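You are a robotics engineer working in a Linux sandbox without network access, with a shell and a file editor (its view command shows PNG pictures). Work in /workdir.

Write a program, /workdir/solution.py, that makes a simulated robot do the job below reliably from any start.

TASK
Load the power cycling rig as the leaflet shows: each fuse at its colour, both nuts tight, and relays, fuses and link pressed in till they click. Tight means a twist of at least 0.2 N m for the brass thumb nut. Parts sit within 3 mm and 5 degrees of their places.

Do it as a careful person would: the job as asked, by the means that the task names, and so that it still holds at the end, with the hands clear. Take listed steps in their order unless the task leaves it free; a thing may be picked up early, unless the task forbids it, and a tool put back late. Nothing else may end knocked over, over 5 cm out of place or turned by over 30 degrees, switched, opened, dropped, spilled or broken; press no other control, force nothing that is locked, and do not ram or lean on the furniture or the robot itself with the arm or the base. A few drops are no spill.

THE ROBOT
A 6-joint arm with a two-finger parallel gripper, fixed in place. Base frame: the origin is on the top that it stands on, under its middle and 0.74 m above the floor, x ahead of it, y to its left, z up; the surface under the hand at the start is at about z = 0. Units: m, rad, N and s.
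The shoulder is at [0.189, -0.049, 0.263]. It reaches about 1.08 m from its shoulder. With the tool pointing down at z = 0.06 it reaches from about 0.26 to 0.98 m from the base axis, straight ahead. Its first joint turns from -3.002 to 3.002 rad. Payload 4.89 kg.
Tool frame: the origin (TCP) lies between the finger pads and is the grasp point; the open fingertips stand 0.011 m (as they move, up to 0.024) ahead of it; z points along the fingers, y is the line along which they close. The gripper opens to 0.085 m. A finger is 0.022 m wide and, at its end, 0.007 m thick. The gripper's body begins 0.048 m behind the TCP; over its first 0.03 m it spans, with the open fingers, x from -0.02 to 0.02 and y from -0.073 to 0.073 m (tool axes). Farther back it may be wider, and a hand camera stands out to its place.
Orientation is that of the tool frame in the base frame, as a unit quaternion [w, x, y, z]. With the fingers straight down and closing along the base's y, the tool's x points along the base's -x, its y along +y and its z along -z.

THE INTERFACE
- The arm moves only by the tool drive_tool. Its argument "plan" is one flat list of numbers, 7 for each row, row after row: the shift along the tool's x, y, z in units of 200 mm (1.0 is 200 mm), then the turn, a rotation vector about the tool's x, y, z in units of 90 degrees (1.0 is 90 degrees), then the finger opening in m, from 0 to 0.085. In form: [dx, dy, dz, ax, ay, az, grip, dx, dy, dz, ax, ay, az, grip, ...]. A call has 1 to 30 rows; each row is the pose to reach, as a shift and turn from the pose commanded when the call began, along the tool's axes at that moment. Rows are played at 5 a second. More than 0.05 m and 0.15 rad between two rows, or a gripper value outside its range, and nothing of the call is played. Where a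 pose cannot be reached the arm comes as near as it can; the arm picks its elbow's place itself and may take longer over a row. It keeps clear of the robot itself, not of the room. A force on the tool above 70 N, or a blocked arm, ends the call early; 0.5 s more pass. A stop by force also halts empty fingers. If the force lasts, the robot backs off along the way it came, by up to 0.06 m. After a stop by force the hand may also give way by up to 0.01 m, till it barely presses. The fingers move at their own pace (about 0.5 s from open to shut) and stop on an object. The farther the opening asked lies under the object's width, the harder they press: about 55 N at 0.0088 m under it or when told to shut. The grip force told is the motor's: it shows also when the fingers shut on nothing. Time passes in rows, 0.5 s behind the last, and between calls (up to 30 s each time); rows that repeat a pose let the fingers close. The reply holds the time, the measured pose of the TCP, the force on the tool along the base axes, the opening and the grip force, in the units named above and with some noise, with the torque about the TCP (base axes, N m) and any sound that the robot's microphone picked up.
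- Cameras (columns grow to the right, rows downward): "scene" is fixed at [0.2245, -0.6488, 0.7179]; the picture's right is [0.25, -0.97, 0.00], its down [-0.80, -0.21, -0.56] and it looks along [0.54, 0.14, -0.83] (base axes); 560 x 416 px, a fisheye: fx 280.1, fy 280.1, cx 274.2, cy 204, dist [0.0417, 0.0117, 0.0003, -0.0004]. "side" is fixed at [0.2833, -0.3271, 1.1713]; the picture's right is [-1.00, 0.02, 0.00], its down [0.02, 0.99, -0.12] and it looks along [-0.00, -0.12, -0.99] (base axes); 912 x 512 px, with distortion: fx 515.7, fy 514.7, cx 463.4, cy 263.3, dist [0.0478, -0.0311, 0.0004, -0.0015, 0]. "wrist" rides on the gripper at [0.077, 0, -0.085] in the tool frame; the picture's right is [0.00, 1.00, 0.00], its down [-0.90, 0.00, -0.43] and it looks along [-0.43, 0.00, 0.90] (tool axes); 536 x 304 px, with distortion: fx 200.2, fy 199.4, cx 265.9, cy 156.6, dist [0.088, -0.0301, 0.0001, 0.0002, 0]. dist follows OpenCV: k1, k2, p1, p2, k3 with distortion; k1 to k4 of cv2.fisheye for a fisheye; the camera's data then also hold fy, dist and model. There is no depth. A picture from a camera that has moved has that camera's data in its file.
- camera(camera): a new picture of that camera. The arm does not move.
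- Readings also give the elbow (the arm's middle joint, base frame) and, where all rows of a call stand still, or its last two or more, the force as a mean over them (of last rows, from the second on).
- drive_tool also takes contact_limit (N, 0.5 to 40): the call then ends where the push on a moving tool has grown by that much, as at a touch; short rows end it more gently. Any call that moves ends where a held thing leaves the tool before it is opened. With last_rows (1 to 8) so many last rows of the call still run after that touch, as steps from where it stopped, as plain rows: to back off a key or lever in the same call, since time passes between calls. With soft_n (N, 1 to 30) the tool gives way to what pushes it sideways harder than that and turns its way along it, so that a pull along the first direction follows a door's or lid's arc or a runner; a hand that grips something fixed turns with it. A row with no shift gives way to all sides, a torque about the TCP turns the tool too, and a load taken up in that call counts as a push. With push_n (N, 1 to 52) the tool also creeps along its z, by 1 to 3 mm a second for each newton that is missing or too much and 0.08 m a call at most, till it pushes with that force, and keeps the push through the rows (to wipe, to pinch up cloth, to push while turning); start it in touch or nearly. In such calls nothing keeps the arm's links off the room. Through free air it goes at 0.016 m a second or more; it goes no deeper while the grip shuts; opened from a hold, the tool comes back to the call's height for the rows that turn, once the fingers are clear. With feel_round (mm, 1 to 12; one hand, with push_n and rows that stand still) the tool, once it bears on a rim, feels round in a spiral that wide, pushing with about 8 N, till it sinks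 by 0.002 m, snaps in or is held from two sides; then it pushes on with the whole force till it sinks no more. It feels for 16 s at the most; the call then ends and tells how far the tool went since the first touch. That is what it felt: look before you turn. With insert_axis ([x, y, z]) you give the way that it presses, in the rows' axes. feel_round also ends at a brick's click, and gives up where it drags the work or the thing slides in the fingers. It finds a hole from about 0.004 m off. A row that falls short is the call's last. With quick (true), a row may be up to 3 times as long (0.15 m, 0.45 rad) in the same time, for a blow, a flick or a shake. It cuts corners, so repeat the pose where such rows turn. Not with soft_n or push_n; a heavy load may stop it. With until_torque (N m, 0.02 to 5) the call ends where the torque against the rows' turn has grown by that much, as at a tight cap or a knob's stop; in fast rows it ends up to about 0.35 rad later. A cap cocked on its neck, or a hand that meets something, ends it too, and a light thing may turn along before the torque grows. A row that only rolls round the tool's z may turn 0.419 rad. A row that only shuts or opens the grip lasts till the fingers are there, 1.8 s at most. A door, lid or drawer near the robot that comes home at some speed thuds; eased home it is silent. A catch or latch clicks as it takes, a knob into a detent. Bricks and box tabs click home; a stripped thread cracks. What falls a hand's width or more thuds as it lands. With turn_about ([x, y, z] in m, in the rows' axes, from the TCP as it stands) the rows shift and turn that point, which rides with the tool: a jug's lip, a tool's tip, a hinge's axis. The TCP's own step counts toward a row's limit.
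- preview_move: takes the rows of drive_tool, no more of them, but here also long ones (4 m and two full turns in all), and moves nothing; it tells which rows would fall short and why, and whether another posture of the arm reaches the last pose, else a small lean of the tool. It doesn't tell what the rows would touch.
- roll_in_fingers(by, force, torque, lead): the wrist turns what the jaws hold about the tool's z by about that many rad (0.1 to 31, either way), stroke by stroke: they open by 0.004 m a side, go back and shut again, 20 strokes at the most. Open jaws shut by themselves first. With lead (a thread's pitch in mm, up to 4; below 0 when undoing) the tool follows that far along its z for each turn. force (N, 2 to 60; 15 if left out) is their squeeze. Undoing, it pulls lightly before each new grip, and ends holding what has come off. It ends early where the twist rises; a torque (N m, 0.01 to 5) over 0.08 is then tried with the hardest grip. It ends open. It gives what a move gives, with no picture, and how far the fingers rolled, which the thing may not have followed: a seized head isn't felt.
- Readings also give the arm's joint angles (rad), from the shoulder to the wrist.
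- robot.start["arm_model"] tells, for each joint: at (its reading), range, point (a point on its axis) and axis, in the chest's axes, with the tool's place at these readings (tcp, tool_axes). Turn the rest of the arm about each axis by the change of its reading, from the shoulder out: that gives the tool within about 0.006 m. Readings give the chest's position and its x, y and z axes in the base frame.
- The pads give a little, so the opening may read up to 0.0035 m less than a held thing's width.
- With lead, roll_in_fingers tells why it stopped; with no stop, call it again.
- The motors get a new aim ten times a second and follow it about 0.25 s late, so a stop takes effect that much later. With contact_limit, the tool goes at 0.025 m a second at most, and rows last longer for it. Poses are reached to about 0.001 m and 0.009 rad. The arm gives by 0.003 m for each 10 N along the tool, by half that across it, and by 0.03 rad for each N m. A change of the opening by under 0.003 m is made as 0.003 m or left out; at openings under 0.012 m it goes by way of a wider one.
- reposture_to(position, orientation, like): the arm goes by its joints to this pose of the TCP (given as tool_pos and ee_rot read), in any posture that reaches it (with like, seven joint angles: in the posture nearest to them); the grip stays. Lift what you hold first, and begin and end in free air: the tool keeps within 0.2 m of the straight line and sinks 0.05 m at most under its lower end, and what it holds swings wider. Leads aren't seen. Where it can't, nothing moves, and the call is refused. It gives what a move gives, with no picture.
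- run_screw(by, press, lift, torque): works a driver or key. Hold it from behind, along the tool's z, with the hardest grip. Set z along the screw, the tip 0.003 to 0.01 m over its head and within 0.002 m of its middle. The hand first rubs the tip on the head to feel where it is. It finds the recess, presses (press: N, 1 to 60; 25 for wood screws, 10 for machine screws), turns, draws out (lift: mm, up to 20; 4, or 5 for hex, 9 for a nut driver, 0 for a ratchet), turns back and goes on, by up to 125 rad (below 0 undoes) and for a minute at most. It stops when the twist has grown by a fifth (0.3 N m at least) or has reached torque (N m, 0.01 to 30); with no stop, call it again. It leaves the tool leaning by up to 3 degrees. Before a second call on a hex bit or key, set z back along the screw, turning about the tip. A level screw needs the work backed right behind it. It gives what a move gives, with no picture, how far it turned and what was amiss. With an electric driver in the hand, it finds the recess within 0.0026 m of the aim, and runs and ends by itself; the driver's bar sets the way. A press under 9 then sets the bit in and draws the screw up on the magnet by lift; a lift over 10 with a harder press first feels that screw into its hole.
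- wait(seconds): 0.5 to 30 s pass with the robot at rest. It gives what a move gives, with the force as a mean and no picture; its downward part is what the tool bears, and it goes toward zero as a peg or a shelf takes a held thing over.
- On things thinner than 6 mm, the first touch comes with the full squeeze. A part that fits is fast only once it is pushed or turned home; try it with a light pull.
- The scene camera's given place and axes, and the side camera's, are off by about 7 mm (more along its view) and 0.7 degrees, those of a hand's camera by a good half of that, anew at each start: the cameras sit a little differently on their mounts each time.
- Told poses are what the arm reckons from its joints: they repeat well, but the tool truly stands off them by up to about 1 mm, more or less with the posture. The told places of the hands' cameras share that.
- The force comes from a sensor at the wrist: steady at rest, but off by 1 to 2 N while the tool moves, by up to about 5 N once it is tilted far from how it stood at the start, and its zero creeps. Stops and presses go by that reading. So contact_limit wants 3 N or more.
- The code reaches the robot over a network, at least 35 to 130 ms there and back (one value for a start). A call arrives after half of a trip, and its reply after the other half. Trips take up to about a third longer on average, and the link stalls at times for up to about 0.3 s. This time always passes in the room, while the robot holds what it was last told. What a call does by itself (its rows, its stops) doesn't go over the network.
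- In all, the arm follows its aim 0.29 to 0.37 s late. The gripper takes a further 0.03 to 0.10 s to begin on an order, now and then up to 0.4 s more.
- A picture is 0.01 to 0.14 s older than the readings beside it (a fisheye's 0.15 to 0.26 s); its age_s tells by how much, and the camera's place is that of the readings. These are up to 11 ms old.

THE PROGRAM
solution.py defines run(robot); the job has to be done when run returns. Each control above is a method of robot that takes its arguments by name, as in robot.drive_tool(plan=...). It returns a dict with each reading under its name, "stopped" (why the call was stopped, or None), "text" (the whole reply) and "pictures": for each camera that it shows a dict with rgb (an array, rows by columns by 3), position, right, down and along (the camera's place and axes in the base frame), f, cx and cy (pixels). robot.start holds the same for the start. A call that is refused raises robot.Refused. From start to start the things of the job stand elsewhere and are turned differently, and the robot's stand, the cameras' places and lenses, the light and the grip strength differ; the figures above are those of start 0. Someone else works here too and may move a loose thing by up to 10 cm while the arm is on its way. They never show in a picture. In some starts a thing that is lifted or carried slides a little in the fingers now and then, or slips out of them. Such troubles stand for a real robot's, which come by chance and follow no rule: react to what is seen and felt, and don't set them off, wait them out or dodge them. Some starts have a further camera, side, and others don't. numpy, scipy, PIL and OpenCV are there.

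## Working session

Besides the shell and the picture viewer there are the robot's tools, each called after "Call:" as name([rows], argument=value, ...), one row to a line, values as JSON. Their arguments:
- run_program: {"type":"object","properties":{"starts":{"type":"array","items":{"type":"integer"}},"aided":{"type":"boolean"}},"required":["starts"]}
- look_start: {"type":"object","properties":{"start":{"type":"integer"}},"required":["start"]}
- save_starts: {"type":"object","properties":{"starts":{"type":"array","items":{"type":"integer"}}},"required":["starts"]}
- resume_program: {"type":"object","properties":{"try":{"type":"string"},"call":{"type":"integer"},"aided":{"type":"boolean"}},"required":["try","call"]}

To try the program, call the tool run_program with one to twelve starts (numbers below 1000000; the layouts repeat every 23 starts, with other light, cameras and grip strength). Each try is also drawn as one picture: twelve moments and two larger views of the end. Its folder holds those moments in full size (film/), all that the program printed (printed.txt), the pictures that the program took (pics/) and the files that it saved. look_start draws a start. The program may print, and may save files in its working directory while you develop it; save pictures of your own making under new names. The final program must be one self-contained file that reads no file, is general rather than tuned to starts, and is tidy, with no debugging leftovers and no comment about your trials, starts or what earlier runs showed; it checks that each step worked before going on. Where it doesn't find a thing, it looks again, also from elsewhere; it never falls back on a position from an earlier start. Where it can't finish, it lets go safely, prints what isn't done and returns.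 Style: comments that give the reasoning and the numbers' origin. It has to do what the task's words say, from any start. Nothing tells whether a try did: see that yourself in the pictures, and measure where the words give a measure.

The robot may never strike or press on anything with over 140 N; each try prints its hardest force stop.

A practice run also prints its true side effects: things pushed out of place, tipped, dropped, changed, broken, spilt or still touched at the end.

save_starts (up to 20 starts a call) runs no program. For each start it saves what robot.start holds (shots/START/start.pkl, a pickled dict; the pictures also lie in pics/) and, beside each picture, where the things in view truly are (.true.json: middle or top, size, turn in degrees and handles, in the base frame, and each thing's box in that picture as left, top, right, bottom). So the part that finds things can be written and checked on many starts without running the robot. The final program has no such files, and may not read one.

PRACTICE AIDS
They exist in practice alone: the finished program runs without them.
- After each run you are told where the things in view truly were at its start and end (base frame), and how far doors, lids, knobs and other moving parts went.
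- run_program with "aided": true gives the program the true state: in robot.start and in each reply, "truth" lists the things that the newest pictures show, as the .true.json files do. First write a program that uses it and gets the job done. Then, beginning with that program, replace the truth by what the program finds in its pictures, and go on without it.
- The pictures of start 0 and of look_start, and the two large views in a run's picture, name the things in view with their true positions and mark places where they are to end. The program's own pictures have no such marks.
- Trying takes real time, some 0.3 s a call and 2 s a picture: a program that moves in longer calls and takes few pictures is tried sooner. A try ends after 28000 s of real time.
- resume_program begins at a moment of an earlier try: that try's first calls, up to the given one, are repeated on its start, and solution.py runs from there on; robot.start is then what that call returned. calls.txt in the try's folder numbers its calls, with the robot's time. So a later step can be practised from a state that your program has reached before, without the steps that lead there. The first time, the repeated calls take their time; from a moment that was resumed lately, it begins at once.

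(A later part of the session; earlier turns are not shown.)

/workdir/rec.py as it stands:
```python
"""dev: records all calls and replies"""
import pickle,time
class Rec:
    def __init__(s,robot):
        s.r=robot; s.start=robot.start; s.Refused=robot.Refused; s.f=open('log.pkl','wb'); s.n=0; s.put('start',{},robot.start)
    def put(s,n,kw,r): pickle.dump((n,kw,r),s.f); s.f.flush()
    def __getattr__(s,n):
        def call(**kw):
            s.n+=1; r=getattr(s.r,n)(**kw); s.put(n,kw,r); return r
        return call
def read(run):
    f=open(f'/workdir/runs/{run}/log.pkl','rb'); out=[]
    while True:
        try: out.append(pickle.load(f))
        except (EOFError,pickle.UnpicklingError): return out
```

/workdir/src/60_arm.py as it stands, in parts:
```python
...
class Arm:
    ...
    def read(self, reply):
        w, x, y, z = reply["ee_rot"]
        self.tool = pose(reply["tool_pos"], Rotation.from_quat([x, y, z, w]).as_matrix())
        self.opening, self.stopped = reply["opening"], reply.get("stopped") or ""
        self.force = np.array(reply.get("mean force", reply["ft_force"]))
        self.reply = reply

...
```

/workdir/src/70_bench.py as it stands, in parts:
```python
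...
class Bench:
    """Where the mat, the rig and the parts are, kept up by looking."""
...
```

Call:
run_program(starts=[23,24,25,26,27,28,29,30,31,32,33,34])

```text
start 23: the program ran to its end; ended at 22 s after 115 calls; force stops 0; side effects: none; picture: runs/013_start23/film.png
truly, at the start (base frame, m): test module middle [0.255, -0.777, 0.015], turned -100.0 degrees; heat sink middle [0.269, -0.682, 0.019], turned 45.0 degrees; test module middle [0.317, -0.624, 0.015], turned 83.0 degrees; heat sink middle [0.308, -0.762, 0.019], turned 80.0 degrees; test module middle [0.451, -0.59, 0.013], turned 46.0 degrees; heat sink middle [0.45, -0.727, 0.017], turned 171.0 degrees; test module middle [0.365, -0.757, 0.015], turned 109.0 degrees; heat sink middle [0.444, -0.642, 0.018], turned -174.0 degrees; clamp bar middle [0.364, -0.44, 0.021], turned 90.0 degrees; plug-in relay middle [0.295, -0.276, 0.016], turned -165.0 degrees; orange fuse middle [0.38, -0.107, 0.013], turned 176.0 degrees; plug-in relay middle [0.267, -0.187, 0.016], turned -45.0 degrees; yellow fuse middle [0.429, -0.245, 0.013], turned -54.0 degrees; plug-in relay middle [0.278, -0.146, 0.016], turned -82.0 degrees; red fuse middle [0.367, -0.05, 0.01], turned -161.0 degrees; plug-in relay middle [0.316, -0.08, 0.016], turned -141.0 degrees
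truly, at the end (base frame, m): test module middle [0.255, -0.777, 0.015], turned -100.0 degrees; heat sink middle [0.269, -0.682, 0.019], turned 45.0 degrees; test module middle [0.317, -0.624, 0.015], turned 83.0 degrees; heat sink middle [0.308, -0.762, 0.019], turned 80.0 degrees; test module middle [0.451, -0.59, 0.013], turned 46.0 degrees; heat sink middle [0.45, -0.727, 0.017], turned 171.0 degrees; test module middle [0.365, -0.757, 0.015], turned 109.0 degrees; heat sink middle [0.444, -0.642, 0.018], turned -174.0 degrees; clamp bar middle [0.364, -0.44, 0.021], turned 90.0 degrees; plug-in relay middle [0.295, -0.276, 0.016], turned -165.0 degrees; orange fuse middle [0.38, -0.107, 0.013], turned 176.0 degrees; plug-in relay middle [0.267, -0.187, 0.016], turned -45.0 degrees; yellow fuse middle [0.429, -0.245, 0.013], turned -54.0 degrees; plug-in relay middle [0.278, -0.146, 0.016], turned -82.0 degrees; red fuse middle [0.367, -0.05, 0.01], turned -161.0 degrees; plug-in relay middle [0.316, -0.08, 0.016], turned -141.0 degrees
layout 16 4 0 rig [ 0.2447 -0.4401  0.0002] 12.2 97.0213029384613

start 24: the program ran to its end; ended at 24 s after 115 calls; force stops 0; side effects: none; picture: runs/013_start24/film.png
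truly, at the start (base frame, m): test module middle [0.505, -0.794, 0.015], turned -105.0 degrees; heat sink middle [0.538, -0.562, 0.019], turned 1.0 degrees; test module middle [0.377, -0.85, 0.015], turned -107.0 degrees; heat sink middle [0.523, -0.706, 0.019], turned -141.0 degrees; test module middle [0.358, -0.929, 0.013], turned -69.0 degrees; heat sink middle [0.456, -0.899, 0.019], turned -73.0 degrees; test module middle [0.339, -0.718, 0.015], turned -53.0 degrees; heat sink middle [0.537, -0.871, 0.019], turned -175.0 degrees; clamp bar middle [0.463, -0.54, 0.021], turned 90.0 degrees; plug-in relay middle [0.375, -0.361, 0.016], turned 179.0 degrees; orange fuse middle [0.524, -0.211, 0.012], turned 128.0 degrees; plug-in relay middle [0.446, -0.334, 0.016], turned -104.0 degrees; yellow fuse middle [0.549, -0.373, 0.01], turned 63.0 degrees; plug-in relay middle [0.472, -0.248, 0.016], turned 167.0 degrees; red fuse middle [0.502, -0.149, 0.01], turned 157.0 degrees; plug-in relay middle [0.407, -0.188, 0.016], turned 157.0 degrees
truly, at the end (base frame, m): test module middle [0.505, -0.794, 0.015], turned -105.0 degrees; heat sink middle [0.538, -0.562, 0.019], turned 1.0 degrees; test module middle [0.377, -0.85, 0.015], turned -107.0 degrees; heat sink middle [0.523, -0.706, 0.019], turned -141.0 degrees; test module middle [0.358, -0.929, 0.013], turned -69.0 degrees; heat sink middle [0.456, -0.899, 0.019], turned -73.0 degrees; test module middle [0.339, -0.718, 0.015], turned -53.0 degrees; heat sink middle [0.537, -0.871, 0.019], turned -175.0 degrees; clamp bar middle [0.463, -0.54, 0.021], turned 90.0 degrees; plug-in relay middle [0.375, -0.361, 0.016], turned 179.0 degrees; orange fuse middle [0.524, -0.211, 0.012], turned 128.0 degrees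; plug-in relay middle [0.446, -0.334, 0.016], turned -104.0 degrees; yellow fuse middle [0.549, -0.373, 0.01], turned 63.0 degrees; plug-in relay middle [0.472, -0.248, 0.016], turned 167.0 degrees; red fuse middle [0.502, -0.149, 0.01], turned 157.0 degrees; plug-in relay middle [0.407, -0.188, 0.016], turned 157.0 degrees
layout 8 4 0 rig [ 0.3441 -0.5399 -0.0006] 13.1 106.29244375228882

start 25: the program crashed; ended at 14 s after 16 calls; force stops 0; side effects: none; picture: runs/013_start25/film.png
truly, at the start (base frame, m): test module middle [0.449, -0.682, 0.012], turned 88.0 degrees; heat sink middle [0.435, -0.74, 0.019], turned -94.0 degrees; test module middle [0.419, -0.446, 0.015], turned 180.0 degrees; heat sink middle [0.257, -0.743, 0.019], turned 19.0 degrees; test module middle [0.356, -0.809, 0.015], turned 76.0 degrees; heat sink middle [0.274, -0.822, 0.019], turned -87.0 degrees; test module middle [0.318, -0.728, 0.015], turned -162.0 degrees; heat sink middle [0.434, -0.861, 0.019], turned -175.0 degrees; clamp bar middle [0.364, -0.49, 0.021], turned 90.0 degrees; plug-in relay middle [0.345, -0.312, 0.026], turned 90.0 degrees; orange fuse middle [0.402, -0.198, 0.026], turned 90.0 degrees; plug-in relay middle [0.289, -0.239, 0.016], turned 176.0 degrees; yellow fuse middle [0.406, -0.36, 0.013], turned -163.0 degrees; plug-in relay middle [0.289, -0.172, 0.016], turned -178.0 degrees; red fuse middle [0.402, -0.141, 0.026], turned 90.0 degrees; plug-in relay middle [0.264, -0.139, 0.016], turned -86.0 degrees
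truly, at the end (base frame, m): test module middle [0.449, -0.682, 0.012], turned 88.0 degrees; heat sink middle [0.435, -0.74, 0.019], turned -94.0 degrees; test module middle [0.419, -0.446, 0.015], turned 180.0 degrees; heat sink middle [0.257, -0.743, 0.019], turned 19.0 degrees; test module middle [0.356, -0.809, 0.015], turned 76.0 degrees; heat sink middle [0.274, -0.822, 0.019], turned -87.0 degrees; test module middle [0.318, -0.728, 0.015], turned -162.0 degrees; heat sink middle [0.434, -0.861, 0.019], turned -175.0 degrees; clamp bar middle [0.364, -0.49, 0.021], turned 90.0 degrees; plug-in relay middle [0.345, -0.312, 0.026], turned 90.0 degrees; orange fuse middle [0.402, -0.198, 0.026], turned 90.0 degrees; plug-in relay middle [0.289, -0.239, 0.016], turned 176.0 degrees; yellow fuse middle [0.406, -0.36, 0.013], turned -163.0 degrees; plug-in relay middle [0.289, -0.172, 0.016], turned -178.0 degrees; red fuse middle [0.402, -0.141, 0.026], turned 90.0 degrees; plug-in relay middle [0.264, -0.139, 0.016], turned -86.0 degrees
Traceback (most recent call last):
  File "solution.py", line 7, in run
    V=b.find_rig(); W=b.survey_views()
  File "/workdir/main.py", line 703, in find_rig
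    raise Trouble("the rig wasn't found")
main.Trouble: the rig wasn't found

start 26: the program crashed; ended at 23 s after 29 calls; force stops 0; side effects: none; picture: runs/013_start26/film.png
truly, at the start (base frame, m): test module middle [0.503, -0.778, 0.012], turned -165.0 degrees; heat sink middle [0.284, -0.797, 0.019], turned -72.0 degrees; test module middle [0.314, -0.7, 0.015], turned -74.0 degrees; heat sink middle [0.4, -0.838, 0.019], turned -105.0 degrees; test module middle [0.332, -0.806, 0.015], turned -88.0 degrees; heat sink middle [0.313, -0.869, 0.019], turned 51.0 degrees; test module middle [0.474, -0.545, 0.015], turned 33.0 degrees; heat sink middle [0.437, -0.774, 0.019], turned 70.0 degrees; clamp bar middle [0.414, -0.49, 0.021], turned 90.0 degrees; plug-in relay middle [0.351, -0.302, 0.016], turned 37.0 degrees; orange fuse middle [0.475, -0.223, 0.013], turned 113.0 degrees; plug-in relay middle [0.411, -0.279, 0.016], turned 114.0 degrees; yellow fuse middle [0.452, -0.312, 0.026], turned 90.0 degrees; plug-in relay middle [0.363, -0.229, 0.016], turned -35.0 degrees; red fuse middle [0.484, -0.176, 0.013], turned -35.0 degrees; plug-in relay middle [0.422, -0.139, 0.016], turned 32.0 degrees
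truly, at the end (base frame, m): test module middle [0.503, -0.778, 0.012], turned -165.0 degrees; heat sink middle [0.284, -0.797, 0.019], turned -72.0 degrees; test module middle [0.314, -0.7, 0.015], turned -74.0 degrees; heat sink middle [0.4, -0.838, 0.019], turned -105.0 degrees; test module middle [0.332, -0.806, 0.015], turned -88.0 degrees; heat sink middle [0.313, -0.869, 0.019], turned 51.0 degrees; test module middle [0.474, -0.545, 0.015], turned 33.0 degrees; heat sink middle [0.437, -0.774, 0.019], turned 70.0 degrees; clamp bar middle [0.414, -0.49, 0.021], turned 90.0 degrees; plug-in relay middle [0.351, -0.302, 0.016], turned 37.0 degrees; orange fuse middle [0.475, -0.223, 0.013], turned 113.0 degrees; plug-in relay middle [0.411, -0.279, 0.016], turned 114.0 degrees; yellow fuse middle [0.452, -0.312, 0.026], turned 90.0 degrees; plug-in relay middle [0.363, -0.229, 0.016], turned -35.0 degrees; red fuse middle [0.484, -0.176, 0.013], turned -35.0 degrees; plug-in relay middle [0.422, -0.139, 0.016], turned 32.0 degrees
Traceback (most recent call last):
  File "solution.py", line 7, in run
    V=b.find_rig(); W=b.survey_views()
  File "/workdir/main.py", line 703, in find_rig
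    raise Trouble("the rig wasn't found")
main.Trouble: the rig wasn't found

start 27: the program ran to its end; ended at 22 s after 115 calls; force stops 0; side effects: none; picture: runs/013_start27/film.png
truly, at the start (base frame, m): test module middle [0.333, -0.672, 0.015], turned 171.0 degrees; heat sink middle [0.468, -0.541, 0.019], turned 147.0 degrees; test module middle [0.429, -0.698, 0.015], turned -4.0 degrees; heat sink middle [0.476, -0.434, 0.019], turned 19.0 degrees; test module middle [0.296, -0.75, 0.015], turned 148.0 degrees; heat sink middle [0.324, -0.602, 0.019], turned 172.0 degrees; test module middle [0.487, -0.727, 0.015], turned 103.0 degrees; heat sink middle [0.411, -0.566, 0.019], turned 96.0 degrees; clamp bar middle [0.414, -0.39, 0.021], turned 90.0 degrees; plug-in relay middle [0.327, -0.196, 0.016], turned -107.0 degrees; orange fuse middle [0.501, -0.072, 0.009], turned 28.0 degrees; plug-in relay middle [0.362, -0.15, 0.016], turned -79.0 degrees; yellow fuse middle [0.418, -0.192, 0.013], turned 27.0 degrees; plug-in relay middle [0.365, -0.084, 0.016], turned 110.0 degrees; red fuse middle [0.452, -0.041, 0.026], turned 90.0 degrees; plug-in relay middle [0.311, -0.018, 0.016], turned 95.0 degrees
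truly, at the end (base frame, m): test module middle [0.333, -0.672, 0.015], turned 171.0 degrees; heat sink middle [0.468, -0.541, 0.019], turned 147.0 degrees; test module middle [0.429, -0.698, 0.015], turned -4.0 degrees; heat sink middle [0.476, -0.434, 0.019], turned 19.0 degrees; test module middle [0.296, -0.75, 0.015], turned 148.0 degrees; heat sink middle [0.324, -0.602, 0.019], turned 172.0 degrees; test module middle [0.487, -0.727, 0.015], turned 103.0 degrees; heat sink middle [0.411, -0.566, 0.019], turned 96.0 degrees; clamp bar middle [0.414, -0.39, 0.021], turned 90.0 degrees; plug-in relay middle [0.327, -0.196, 0.016], turned -107.0 degrees; orange fuse middle [0.501, -0.072, 0.009], turned 28.0 degrees; plug-in relay middle [0.362, -0.15, 0.016], turned -79.0 degrees; yellow fuse middle [0.418, -0.192, 0.013], turned 27.0 degrees; plug-in relay middle [0.365, -0.084, 0.016], turned 110.0 degrees; red fuse middle [0.452, -0.041, 0.026], turned 90.0 degrees; plug-in relay middle [0.311, -0.018, 0.016], turned 95.0 degrees
layout 9 4 0 rig [ 0.2951 -0.3901 -0.0004] 12.1 103.48174023628235

start 28: the program ran to its end; ended at 24 s after 115 calls; force stops 0; side effects: none; picture: runs/013_start28/film.png
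truly, at the start (base frame, m): test module middle [0.344, -0.879, 0.015], turned -66.0 degrees; heat sink middle [0.367, -0.792, 0.019], turned -114.0 degrees; test module middle [0.376, -0.725, 0.015], turned -88.0 degrees; heat sink middle [0.432, -0.775, 0.019], turned 180.0 degrees; test module middle [0.478, -0.861, 0.015], turned -126.0 degrees; heat sink middle [0.509, -0.741, 0.019], turned 63.0 degrees; test module middle [0.549, -0.918, 0.013], turned 167.0 degrees; heat sink middle [0.426, -0.926, 0.018], turned -97.0 degrees; clamp bar middle [0.464, -0.54, 0.021], turned 90.0 degrees; plug-in relay middle [0.407, -0.372, 0.016], turned -118.0 degrees; orange fuse middle [0.531, -0.222, 0.012], turned 73.0 degrees; plug-in relay middle [0.395, -0.275, 0.016], turned -121.0 degrees; yellow fuse middle [0.525, -0.355, 0.012], turned -2.0 degrees; plug-in relay middle [0.445, -0.248, 0.026], turned 90.0 degrees; red fuse middle [0.527, -0.157, 0.012], turned 134.0 degrees; plug-in relay middle [0.381, -0.147, 0.012], turned 118.0 degrees
truly, at the end (base frame, m): test module middle [0.344, -0.879, 0.015], turned -66.0 degrees; heat sink middle [0.367, -0.792, 0.019], turned -114.0 degrees; test module middle [0.376, -0.725, 0.015], turned -88.0 degrees; heat sink middle [0.432, -0.775, 0.019], turned 180.0 degrees; test module middle [0.478, -0.861, 0.015], turned -126.0 degrees; heat sink middle [0.509, -0.741, 0.019], turned 63.0 degrees; test module middle [0.549, -0.918, 0.013], turned 167.0 degrees; heat sink middle [0.426, -0.926, 0.018], turned -97.0 degrees; clamp bar middle [0.464, -0.54, 0.021], turned 90.0 degrees; plug-in relay middle [0.407, -0.372, 0.016], turned -118.0 degrees; orange fuse middle [0.531, -0.222, 0.012], turned 73.0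 degrees; plug-in relay middle [0.395, -0.275, 0.016], turned -121.0 degrees; yellow fuse middle [0.525, -0.355, 0.012], turned -2.0 degrees; plug-in relay middle [0.445, -0.248, 0.026], turned 90.0 degrees; red fuse middle [0.527, -0.157, 0.012], turned 134.0 degrees; plug-in relay middle [0.381, -0.147, 0.012], turned 118.0 degrees
layout 13 4 0 rig [ 0.3448 -0.5397 -0.0005] 13.0 101.8573431968689

start 29: the program crashed; ended at 23 s after 29 calls; force stops 0; side effects: none; picture: runs/013_start29/film.png
truly, at the start (base frame, m): test module middle [0.476, -0.751, 0.015], turned -103.0 degrees; heat sink middle [0.385, -0.768, 0.019], turned 81.0 degrees; test module middle [0.312, -0.793, 0.015], turned -101.0 degrees; heat sink middle [0.32, -0.737, 0.019], turned 35.0 degrees; test module middle [0.38, -0.889, 0.015], turned 62.0 degrees; heat sink middle [0.323, -0.896, 0.019], turned 93.0 degrees; test module middle [0.464, -0.924, 0.014], turned 33.0 degrees; heat sink middle [0.484, -0.671, 0.019], turned 4.0 degrees; clamp bar middle [0.414, -0.54, 0.021], turned 90.0 degrees; plug-in relay middle [0.333, -0.337, 0.016], turned 39.0 degrees; orange fuse middle [0.452, -0.248, 0.026], turned 90.0 degrees; plug-in relay middle [0.381, -0.274, 0.016], turned -104.0 degrees; yellow fuse middle [0.422, -0.365, 0.013], turned -8.0 degrees; plug-in relay middle [0.342, -0.251, 0.016], turned -135.0 degrees; red fuse middle [0.434, -0.148, 0.008], turned -155.0 degrees; plug-in relay middle [0.371, -0.195, 0.016], turned 172.0 degrees
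truly, at the end (base frame, m): test module middle [0.476, -0.751, 0.015], turned -103.0 degrees; heat sink middle [0.385, -0.768, 0.019], turned 81.0 degrees; test module middle [0.312, -0.793, 0.015], turned -101.0 degrees; heat sink middle [0.32, -0.737, 0.019], turned 35.0 degrees; test module middle [0.38, -0.889, 0.015], turned 62.0 degrees; heat sink middle [0.323, -0.896, 0.019], turned 93.0 degrees; test module middle [0.464, -0.924, 0.014], turned 33.0 degrees; heat sink middle [0.484, -0.671, 0.019], turned 4.0 degrees; clamp bar middle [0.414, -0.54, 0.021], turned 90.0 degrees; plug-in relay middle [0.333, -0.337, 0.016], turned 39.0 degrees; orange fuse middle [0.452, -0.248, 0.026], turned 90.0 degrees; plug-in relay middle [0.381, -0.274, 0.016], turned -104.0 degrees; yellow fuse middle [0.422, -0.365, 0.013], turned -8.0 degrees; plug-in relay middle [0.342, -0.251, 0.016], turned -135.0 degrees; red fuse middle [0.434, -0.148, 0.008], turned -155.0 degrees; plug-in relay middle [0.371, -0.195, 0.016], turned 172.0 degrees
Traceback (most recent call last):
  File "solution.py", line 7, in run
    V=b.find_rig(); W=b.survey_views()
  File "/workdir/main.py", line 703, in find_rig
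    raise Trouble("the rig wasn't found")
main.Trouble: the rig wasn't found

start 30: the program ran to its end; ended at 28 s after 115 calls; force stops 0; side effects: none; picture: runs/013_start30/film.png
truly, at the start (base frame, m): test module middle [0.238, -0.731, 0.015], turned -143.0 degrees; heat sink middle [0.403, -0.732, 0.019], turned 53.0 degrees; test module middle [0.241, -0.632, 0.015], turned -15.0 degrees; heat sink middle [0.414, -0.539, 0.019], turned 36.0 degrees; test module middle [0.278, -0.562, 0.015], turned -8.0 degrees; heat sink middle [0.307, -0.659, 0.019], turned 91.0 degrees; test module middle [0.334, -0.784, 0.011], turned -6.0 degrees; heat sink middle [0.373, -0.603, 0.019], turned -165.0 degrees; clamp bar middle [0.364, -0.39, 0.021], turned 90.0 degrees; plug-in relay middle [0.282, -0.193, 0.016], turned 159.0 degrees; orange fuse middle [0.452, -0.078, 0.009], turned 32.0 degrees; plug-in relay middle [0.345, -0.155, 0.026], turned 90.0 degrees; yellow fuse middle [0.423, -0.201, 0.013], turned -176.0 degrees; plug-in relay middle [0.373, -0.109, 0.016], turned -80.0 degrees; red fuse middle [0.402, -0.041, 0.026], turned 90.0 degrees; plug-in relay middle [0.267, -0.019, 0.016], turned -4.0 degrees
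truly, at the end (base frame, m): test module middle [0.238, -0.731, 0.015], turned -143.0 degrees; heat sink middle [0.403, -0.732, 0.019], turned 53.0 degrees; test module middle [0.241, -0.632, 0.015], turned -15.0 degrees; heat sink middle [0.414, -0.539, 0.019], turned 36.0 degrees; test module middle [0.278, -0.562, 0.015], turned -8.0 degrees; heat sink middle [0.307, -0.659, 0.019], turned 91.0 degrees; test module middle [0.334, -0.784, 0.011], turned -6.0 degrees; heat sink middle [0.373, -0.603, 0.019], turned -165.0 degrees; clamp bar middle [0.364, -0.39, 0.021], turned 90.0 degrees; plug-in relay middle [0.282, -0.193, 0.016], turned 159.0 degrees; orange fuse middle [0.452, -0.078, 0.009], turned 32.0 degrees; plug-in relay middle [0.345, -0.155, 0.026], turned 90.0 degrees; yellow fuse middle [0.423, -0.201, 0.013], turned -176.0 degrees; plug-in relay middle [0.373, -0.109, 0.016], turned -80.0 degrees; red fuse middle [0.402, -0.041, 0.026], turned 90.0 degrees; plug-in relay middle [0.267, -0.019, 0.016], turned -4.0 degrees
layout 5 4 0 rig [ 0.2453 -0.3894 -0.0006] 13.1 117.88762879371643

start 31: the program ran to its end; ended at 33 s after 115 calls; force stops 0; side effects: none; picture: runs/013_start31/film.png
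truly, at the start (base frame, m): test module middle [0.453, -0.576, 0.012], turned 6.0 degrees; heat sink middle [0.329, -0.729, 0.019], turned 84.0 degrees; test module middle [0.256, -0.691, 0.015], turned -144.0 degrees; heat sink middle [0.396, -0.654, 0.019], turned 143.0 degrees; test module middle [0.418, -0.753, 0.015], turned -37.0 degrees; heat sink middle [0.237, -0.624, 0.019], turned 156.0 degrees; test module middle [0.429, -0.819, 0.015], turned -15.0 degrees; heat sink middle [0.318, -0.816, 0.019], turned 138.0 degrees; clamp bar middle [0.364, -0.44, 0.021], turned 90.0 degrees; plug-in relay middle [0.345, -0.262, 0.026], turned 90.0 degrees; orange fuse middle [0.402, -0.148, 0.026], turned 90.0 degrees; plug-in relay middle [0.299, -0.236, 0.016], turned 150.0 degrees; yellow fuse middle [0.432, -0.263, 0.013], turned -160.0 degrees; plug-in relay middle [0.287, -0.118, 0.016], turned -32.0 degrees; red fuse middle [0.435, -0.036, 0.005], turned -3.0 degrees; plug-in relay middle [0.318, -0.088, 0.016], turned -55.0 degrees
truly, at the end (base frame, m): test module middle [0.453, -0.576, 0.012], turned 6.0 degrees; heat sink middle [0.329, -0.729, 0.019], turned 84.0 degrees; test module middle [0.256, -0.691, 0.015], turned -144.0 degrees; heat sink middle [0.396, -0.654, 0.019], turned 143.0 degrees; test module middle [0.418, -0.753, 0.015], turned -37.0 degrees; heat sink middle [0.237, -0.624, 0.019], turned 156.0 degrees; test module middle [0.429, -0.819, 0.015], turned -15.0 degrees; heat sink middle [0.318, -0.816, 0.019], turned 138.0 degrees; clamp bar middle [0.364, -0.44, 0.021], turned 90.0 degrees; plug-in relay middle [0.345, -0.262, 0.026], turned 90.0 degrees; orange fuse middle [0.402, -0.148, 0.026], turned 90.0 degrees;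 plug-in relay middle [0.299, -0.236, 0.016], turned 150.0 degrees; yellow fuse middle [0.432, -0.263, 0.013], turned -160.0 degrees; plug-in relay middle [0.287, -0.118, 0.016], turned -32.0 degrees; red fuse middle [0.435, -0.036, 0.005], turned -3.0 degrees; plug-in relay middle [0.318, -0.088, 0.016], turned -55.0 degrees
layout 18 4 0 rig [ 0.2452 -0.44   -0.0006] 13.8 123.72955989837646

start 32: the program ran to its end; ended at 23 s after 115 calls; force stops 0; side effects: none; picture: runs/013_start32/film.png
truly, at the start (base frame, m): test module middle [0.317, -0.669, 0.015], turned -163.0 degrees; heat sink middle [0.361, -0.761, 0.019], turned 67.0 degrees; test module middle [0.384, -0.66, 0.015], turned -137.0 degrees; heat sink middle [0.385, -0.828, 0.017], turned 138.0 degrees; test module middle [0.42, -0.731, 0.015], turned -114.0 degrees; heat sink middle [0.453, -0.625, 0.019], turned -122.0 degrees; test module middle [0.475, -0.7, 0.015], turned 59.0 degrees; heat sink middle [0.285, -0.747, 0.019], turned 52.0 degrees; clamp bar middle [0.414, -0.44, 0.021], turned 90.0 degrees; plug-in relay middle [0.329, -0.244, 0.016], turned 166.0 degrees; orange fuse middle [0.452, -0.148, 0.026], turned 90.0 degrees; plug-in relay middle [0.372, -0.199, 0.016], turned -7.0 degrees; yellow fuse middle [0.461, -0.34, 0.013], turned 123.0 degrees; plug-in relay middle [0.344, -0.158, 0.016], turned 33.0 degrees; red fuse middle [0.452, -0.091, 0.026], turned 90.0 degrees; plug-in relay middle [0.337, -0.081, 0.016], turned -24.0 degrees
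truly, at the end (base frame, m): test module middle [0.317, -0.669, 0.015], turned -163.0 degrees; heat sink middle [0.361, -0.761, 0.019], turned 67.0 degrees; test module middle [0.384, -0.66, 0.015], turned -137.0 degrees; heat sink middle [0.385, -0.828, 0.017], turned 138.0 degrees; test module middle [0.42, -0.731, 0.015], turned -114.0 degrees; heat sink middle [0.453, -0.625, 0.019], turned -122.0 degrees; test module middle [0.475, -0.7, 0.015], turned 59.0 degrees; heat sink middle [0.285, -0.747, 0.019], turned 52.0 degrees; clamp bar middle [0.414, -0.44, 0.021], turned 90.0 degrees; plug-in relay middle [0.329, -0.244, 0.016], turned 166.0 degrees; orange fuse middle [0.452, -0.148, 0.026], turned 90.0 degrees; plug-in relay middle [0.372, -0.199, 0.016], turned -7.0 degrees; yellow fuse middle [0.461, -0.34, 0.013], turned 123.0 degrees; plug-in relay middle [0.344, -0.158, 0.016], turned 33.0 degrees; red fuse middle [0.452, -0.091, 0.026], turned 90.0 degrees; plug-in relay middle [0.337, -0.081, 0.016], turned -24.0 degrees
layout 15 4 0 rig [ 0.2944 -0.4407 -0.0005] 12.8 98.94783806800842

start 33: the program ran to its end; ended at 37 s after 127 calls; force stops 0; side effects: none; picture: runs/013_start33/film.png
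truly, at the start (base frame, m): test module middle [0.186, -0.901, 0.015], turned 126.0 degrees; heat sink middle [0.326, -0.714, 0.019], turned 66.0 degrees; test module middle [0.397, -0.748, 0.013], turned -147.0 degrees; heat sink middle [0.271, -0.732, 0.019], turned 14.0 degrees; test module middle [0.183, -0.754, 0.015], turned -180.0 degrees; heat sink middle [0.273, -0.8, 0.019], turned -45.0 degrees; test module middle [0.398, -0.933, 0.011], turned -174.0 degrees; heat sink middle [0.388, -0.848, 0.019], turned -55.0 degrees; clamp bar middle [0.314, -0.54, 0.021], turned 90.0 degrees; plug-in relay middle [0.295, -0.362, 0.026], turned 90.0 degrees; orange fuse middle [0.332, -0.217, 0.013], turned 112.0 degrees; plug-in relay middle [0.254, -0.341, 0.016], turned 165.0 degrees; yellow fuse middle [0.381, -0.396, 0.013], turned 154.0 degrees; plug-in relay middle [0.218, -0.275, 0.016], turned -86.0 degrees; red fuse middle [0.313, -0.156, 0.011], turned -132.0 degrees; plug-in relay middle [0.23, -0.182, 0.016], turned -156.0 degrees
truly, at the end (base frame, m): test module middle [0.186, -0.901, 0.015], turned 126.0 degrees; heat sink middle [0.326, -0.714, 0.019], turned 66.0 degrees; test module middle [0.397, -0.748, 0.013], turned -147.0 degrees; heat sink middle [0.271, -0.732, 0.019], turned 14.0 degrees; test module middle [0.183, -0.754, 0.015], turned -180.0 degrees; heat sink middle [0.273, -0.8, 0.019], turned -45.0 degrees; test module middle [0.398, -0.933, 0.011], turned -174.0 degrees; heat sink middle [0.388, -0.848, 0.019], turned -55.0 degrees; clamp bar middle [0.314, -0.54, 0.021], turned 90.0 degrees; plug-in relay middle [0.295, -0.362, 0.026], turned 90.0 degrees; orange fuse middle [0.332, -0.217, 0.013], turned 112.0 degrees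; plug-in relay middle [0.254, -0.341, 0.016], turned 165.0 degrees; yellow fuse middle [0.381, -0.396, 0.013], turned 154.0 degrees; plug-in relay middle [0.218, -0.275, 0.016], turned -86.0 degrees; red fuse middle [0.313, -0.156, 0.011], turned -132.0 degrees; plug-in relay middle [0.23, -0.182, 0.016], turned -156.0 degrees
layout 5 4 0 rig [ 0.1975 -0.5401  0.0006] 24.2 121.12493824958801

start 34: the program crashed; ended at 15 s after 16 calls; force stops 0; side effects: none; picture: runs/013_start34/film.png
truly, at the start (base frame, m): test module middle [0.429, -0.731, 0.015], turned 127.0 degrees; heat sink middle [0.256, -0.693, 0.019], turned 4.0 degrees; test module middle [0.377, -0.716, 0.015], turned 100.0 degrees; heat sink middle [0.264, -0.763, 0.019], turned 55.0 degrees; test module middle [0.402, -0.782, 0.015], turned 180.0 degrees; heat sink middle [0.332, -0.782, 0.019], turned 180.0 degrees; test module middle [0.237, -0.858, 0.015], turned 119.0 degrees; heat sink middle [0.297, -0.829, 0.019], turned 85.0 degrees; clamp bar middle [0.364, -0.49, 0.021], turned 90.0 degrees; plug-in relay middle [0.308, -0.309, 0.016], turned 25.0 degrees; orange fuse middle [0.447, -0.203, 0.008], turned 90.0 degrees; plug-in relay middle [0.375, -0.253, 0.016], turned 1.0 degrees; yellow fuse middle [0.409, -0.352, 0.013], turned 106.0 degrees; plug-in relay middle [0.29, -0.207, 0.016], turned -8.0 degrees; red fuse middle [0.404, -0.099, 0.009], turned 55.0 degrees; plug-in relay middle [0.348, -0.11, 0.016], turned 93.0 degrees
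truly, at the end (base frame, m): test module middle [0.429, -0.731, 0.015], turned 127.0 degrees; heat sink middle [0.256, -0.693, 0.019], turned 4.0 degrees; test module middle [0.377, -0.716, 0.015], turned 100.0 degrees; heat sink middle [0.264, -0.763, 0.019], turned 55.0 degrees; test module middle [0.402, -0.782, 0.015], turned 180.0 degrees; heat sink middle [0.332, -0.782, 0.019], turned 180.0 degrees; test module middle [0.237, -0.858, 0.015], turned 119.0 degrees; heat sink middle [0.297, -0.829, 0.019], turned 85.0 degrees; clamp bar middle [0.364, -0.49, 0.021], turned 90.0 degrees; plug-in relay middle [0.308, -0.309, 0.016], turned 25.0 degrees; orange fuse middle [0.447, -0.203, 0.008], turned 90.0 degrees; plug-in relay middle [0.375, -0.253, 0.016], turned 1.0 degrees; yellow fuse middle [0.409, -0.352, 0.013], turned 106.0 degrees; plug-in relay middle [0.29, -0.207, 0.016], turned -8.0 degrees; red fuse middle [0.404, -0.099, 0.009], turned 55.0 degrees; plug-in relay middle [0.348, -0.11, 0.016], turned 93.0 degrees
Traceback (most recent call last):
  File "solution.py", line 7, in run
    V=b.find_rig(); W=b.survey_views()
  File "/workdir/main.py", line 703, in find_rig
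    raise Trouble("the rig wasn't found")
main.Trouble: the rig wasn't found
```

```bash
cd /workdir; cat runs/013_start*/printed.txt | cut -c1-200
```

```text
layout 16 4 0 rig [ 0.2447 -0.4401  0.0002] 12.2 97.0213029384613
layout 8 4 0 rig [ 0.3441 -0.5399 -0.0006] 13.1 106.29244375228882
Traceback (most recent call last):
  File "solution.py", line 7, in run
    V=b.find_rig(); W=b.survey_views()
  File "/workdir/main.py", line 703, in find_rig
    raise Trouble("the rig wasn't found")
main.Trouble: the rig wasn't found
Traceback (most recent call last):
  File "solution.py", line 7, in run
    V=b.find_rig(); W=b.survey_views()
  File "/workdir/main.py", line 703, in find_rig
    raise Trouble("the rig wasn't found")
main.Trouble: the rig wasn't found
layout 9 4 0 rig [ 0.2951 -0.3901 -0.0004] 12.1 103.48174023628235
layout 13 4 0 rig [ 0.3448 -0.5397 -0.0005] 13.0 101.8573431968689
Traceback (most recent call last):
  File "solution.py", line 7, in run
    V=b.find_rig(); W=b.survey_views()
  File "/workdir/main.py", line 703, in find_rig
    raise Trouble("the rig wasn't found")
main.Trouble: the rig wasn't found
layout 5 4 0 rig [ 0.2453 -0.3894 -0.0006] 13.1 117.88762879371643
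layout 18 4 0 rig [ 0.2452 -0.44   -0.0006] 13.8 123.72955989837646
layout 15 4 0 rig [ 0.2944 -0.4407 -0.0005] 12.8 98.94783806800842
layout 5 4 0 rig [ 0.1975 -0.5401  0.0006] 24.2 121.12493824958801
Traceback (most recent call last):
  File "solution.py", line 7, in run
    V=b.find_rig(); W=b.survey_views()
  File "/workdir/main.py", line 703, in find_rig
    raise Trouble("the rig wasn't found")
main.Trouble: the rig wasn't found
```

```bash
cd /workdir; ls; wc -l src/*.py; cat solution.py; cat rec.py
```

```text
__pycache__
ba0.py
build.py
cal0.pkl
cal13.pkl
cal15.pkl
cal5.pkl
dev.py
e0.npy
e0t.npy
exp.py
fake.py
geo.py
grip0.py
kin0.py
lib0.py
main.py
mont.py
orth.py
pics
rec.py
rect.py
runs
shots
solution.py
src
start0
t1.py
t2.py
t3.py
t4.py
t5.py
t6.py
t7.py
t8.py
t9.py
v
   69 src/00_head.py
  122 src/05_solid.py
   55 src/10_model.py
   60 src/20_kin.py
   65 src/30_view.py
  110 src/40_rig.py
   33 src/50_fit.py
  114 src/60_arm.py
   65 src/70_bench.py
  693 total
import sys
sys.path.insert(0,'/workdir')
from dev import *
from rec import Rec
def run(robot):
    t0=time.time(); r=Rec(robot); arm=Arm(r); b=Bench(arm)
    V=b.find_rig(); W=b.survey_views()
    print('layout',layout_of(robot),len(V),len(W),'rig',b.rig[:3,3],arm.reply['time'],time.time()-t0)
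"""dev: records all calls and replies"""
import pickle,time
class Rec:
    def __init__(s,robot):
        s.r=robot; s.start=robot.start; s.Refused=robot.Refused; s.f=open('log.pkl','wb'); s.n=0; s.put('start',{},robot.start)
    def put(s,n,kw,r): pickle.dump((n,kw,r),s.f); s.f.flush()
    def __getattr__(s,n):
        def call(**kw):
            s.n+=1; r=getattr(s.r,n)(**kw); s.put(n,kw,r); return r
        return call
def read(run):
    f=open(f'/workdir/runs/{run}/log.pkl','rb'); out=[]
    while True:
        try: out.append(pickle.load(f))
        except (EOFError,pickle.UnpicklingError): return out
```

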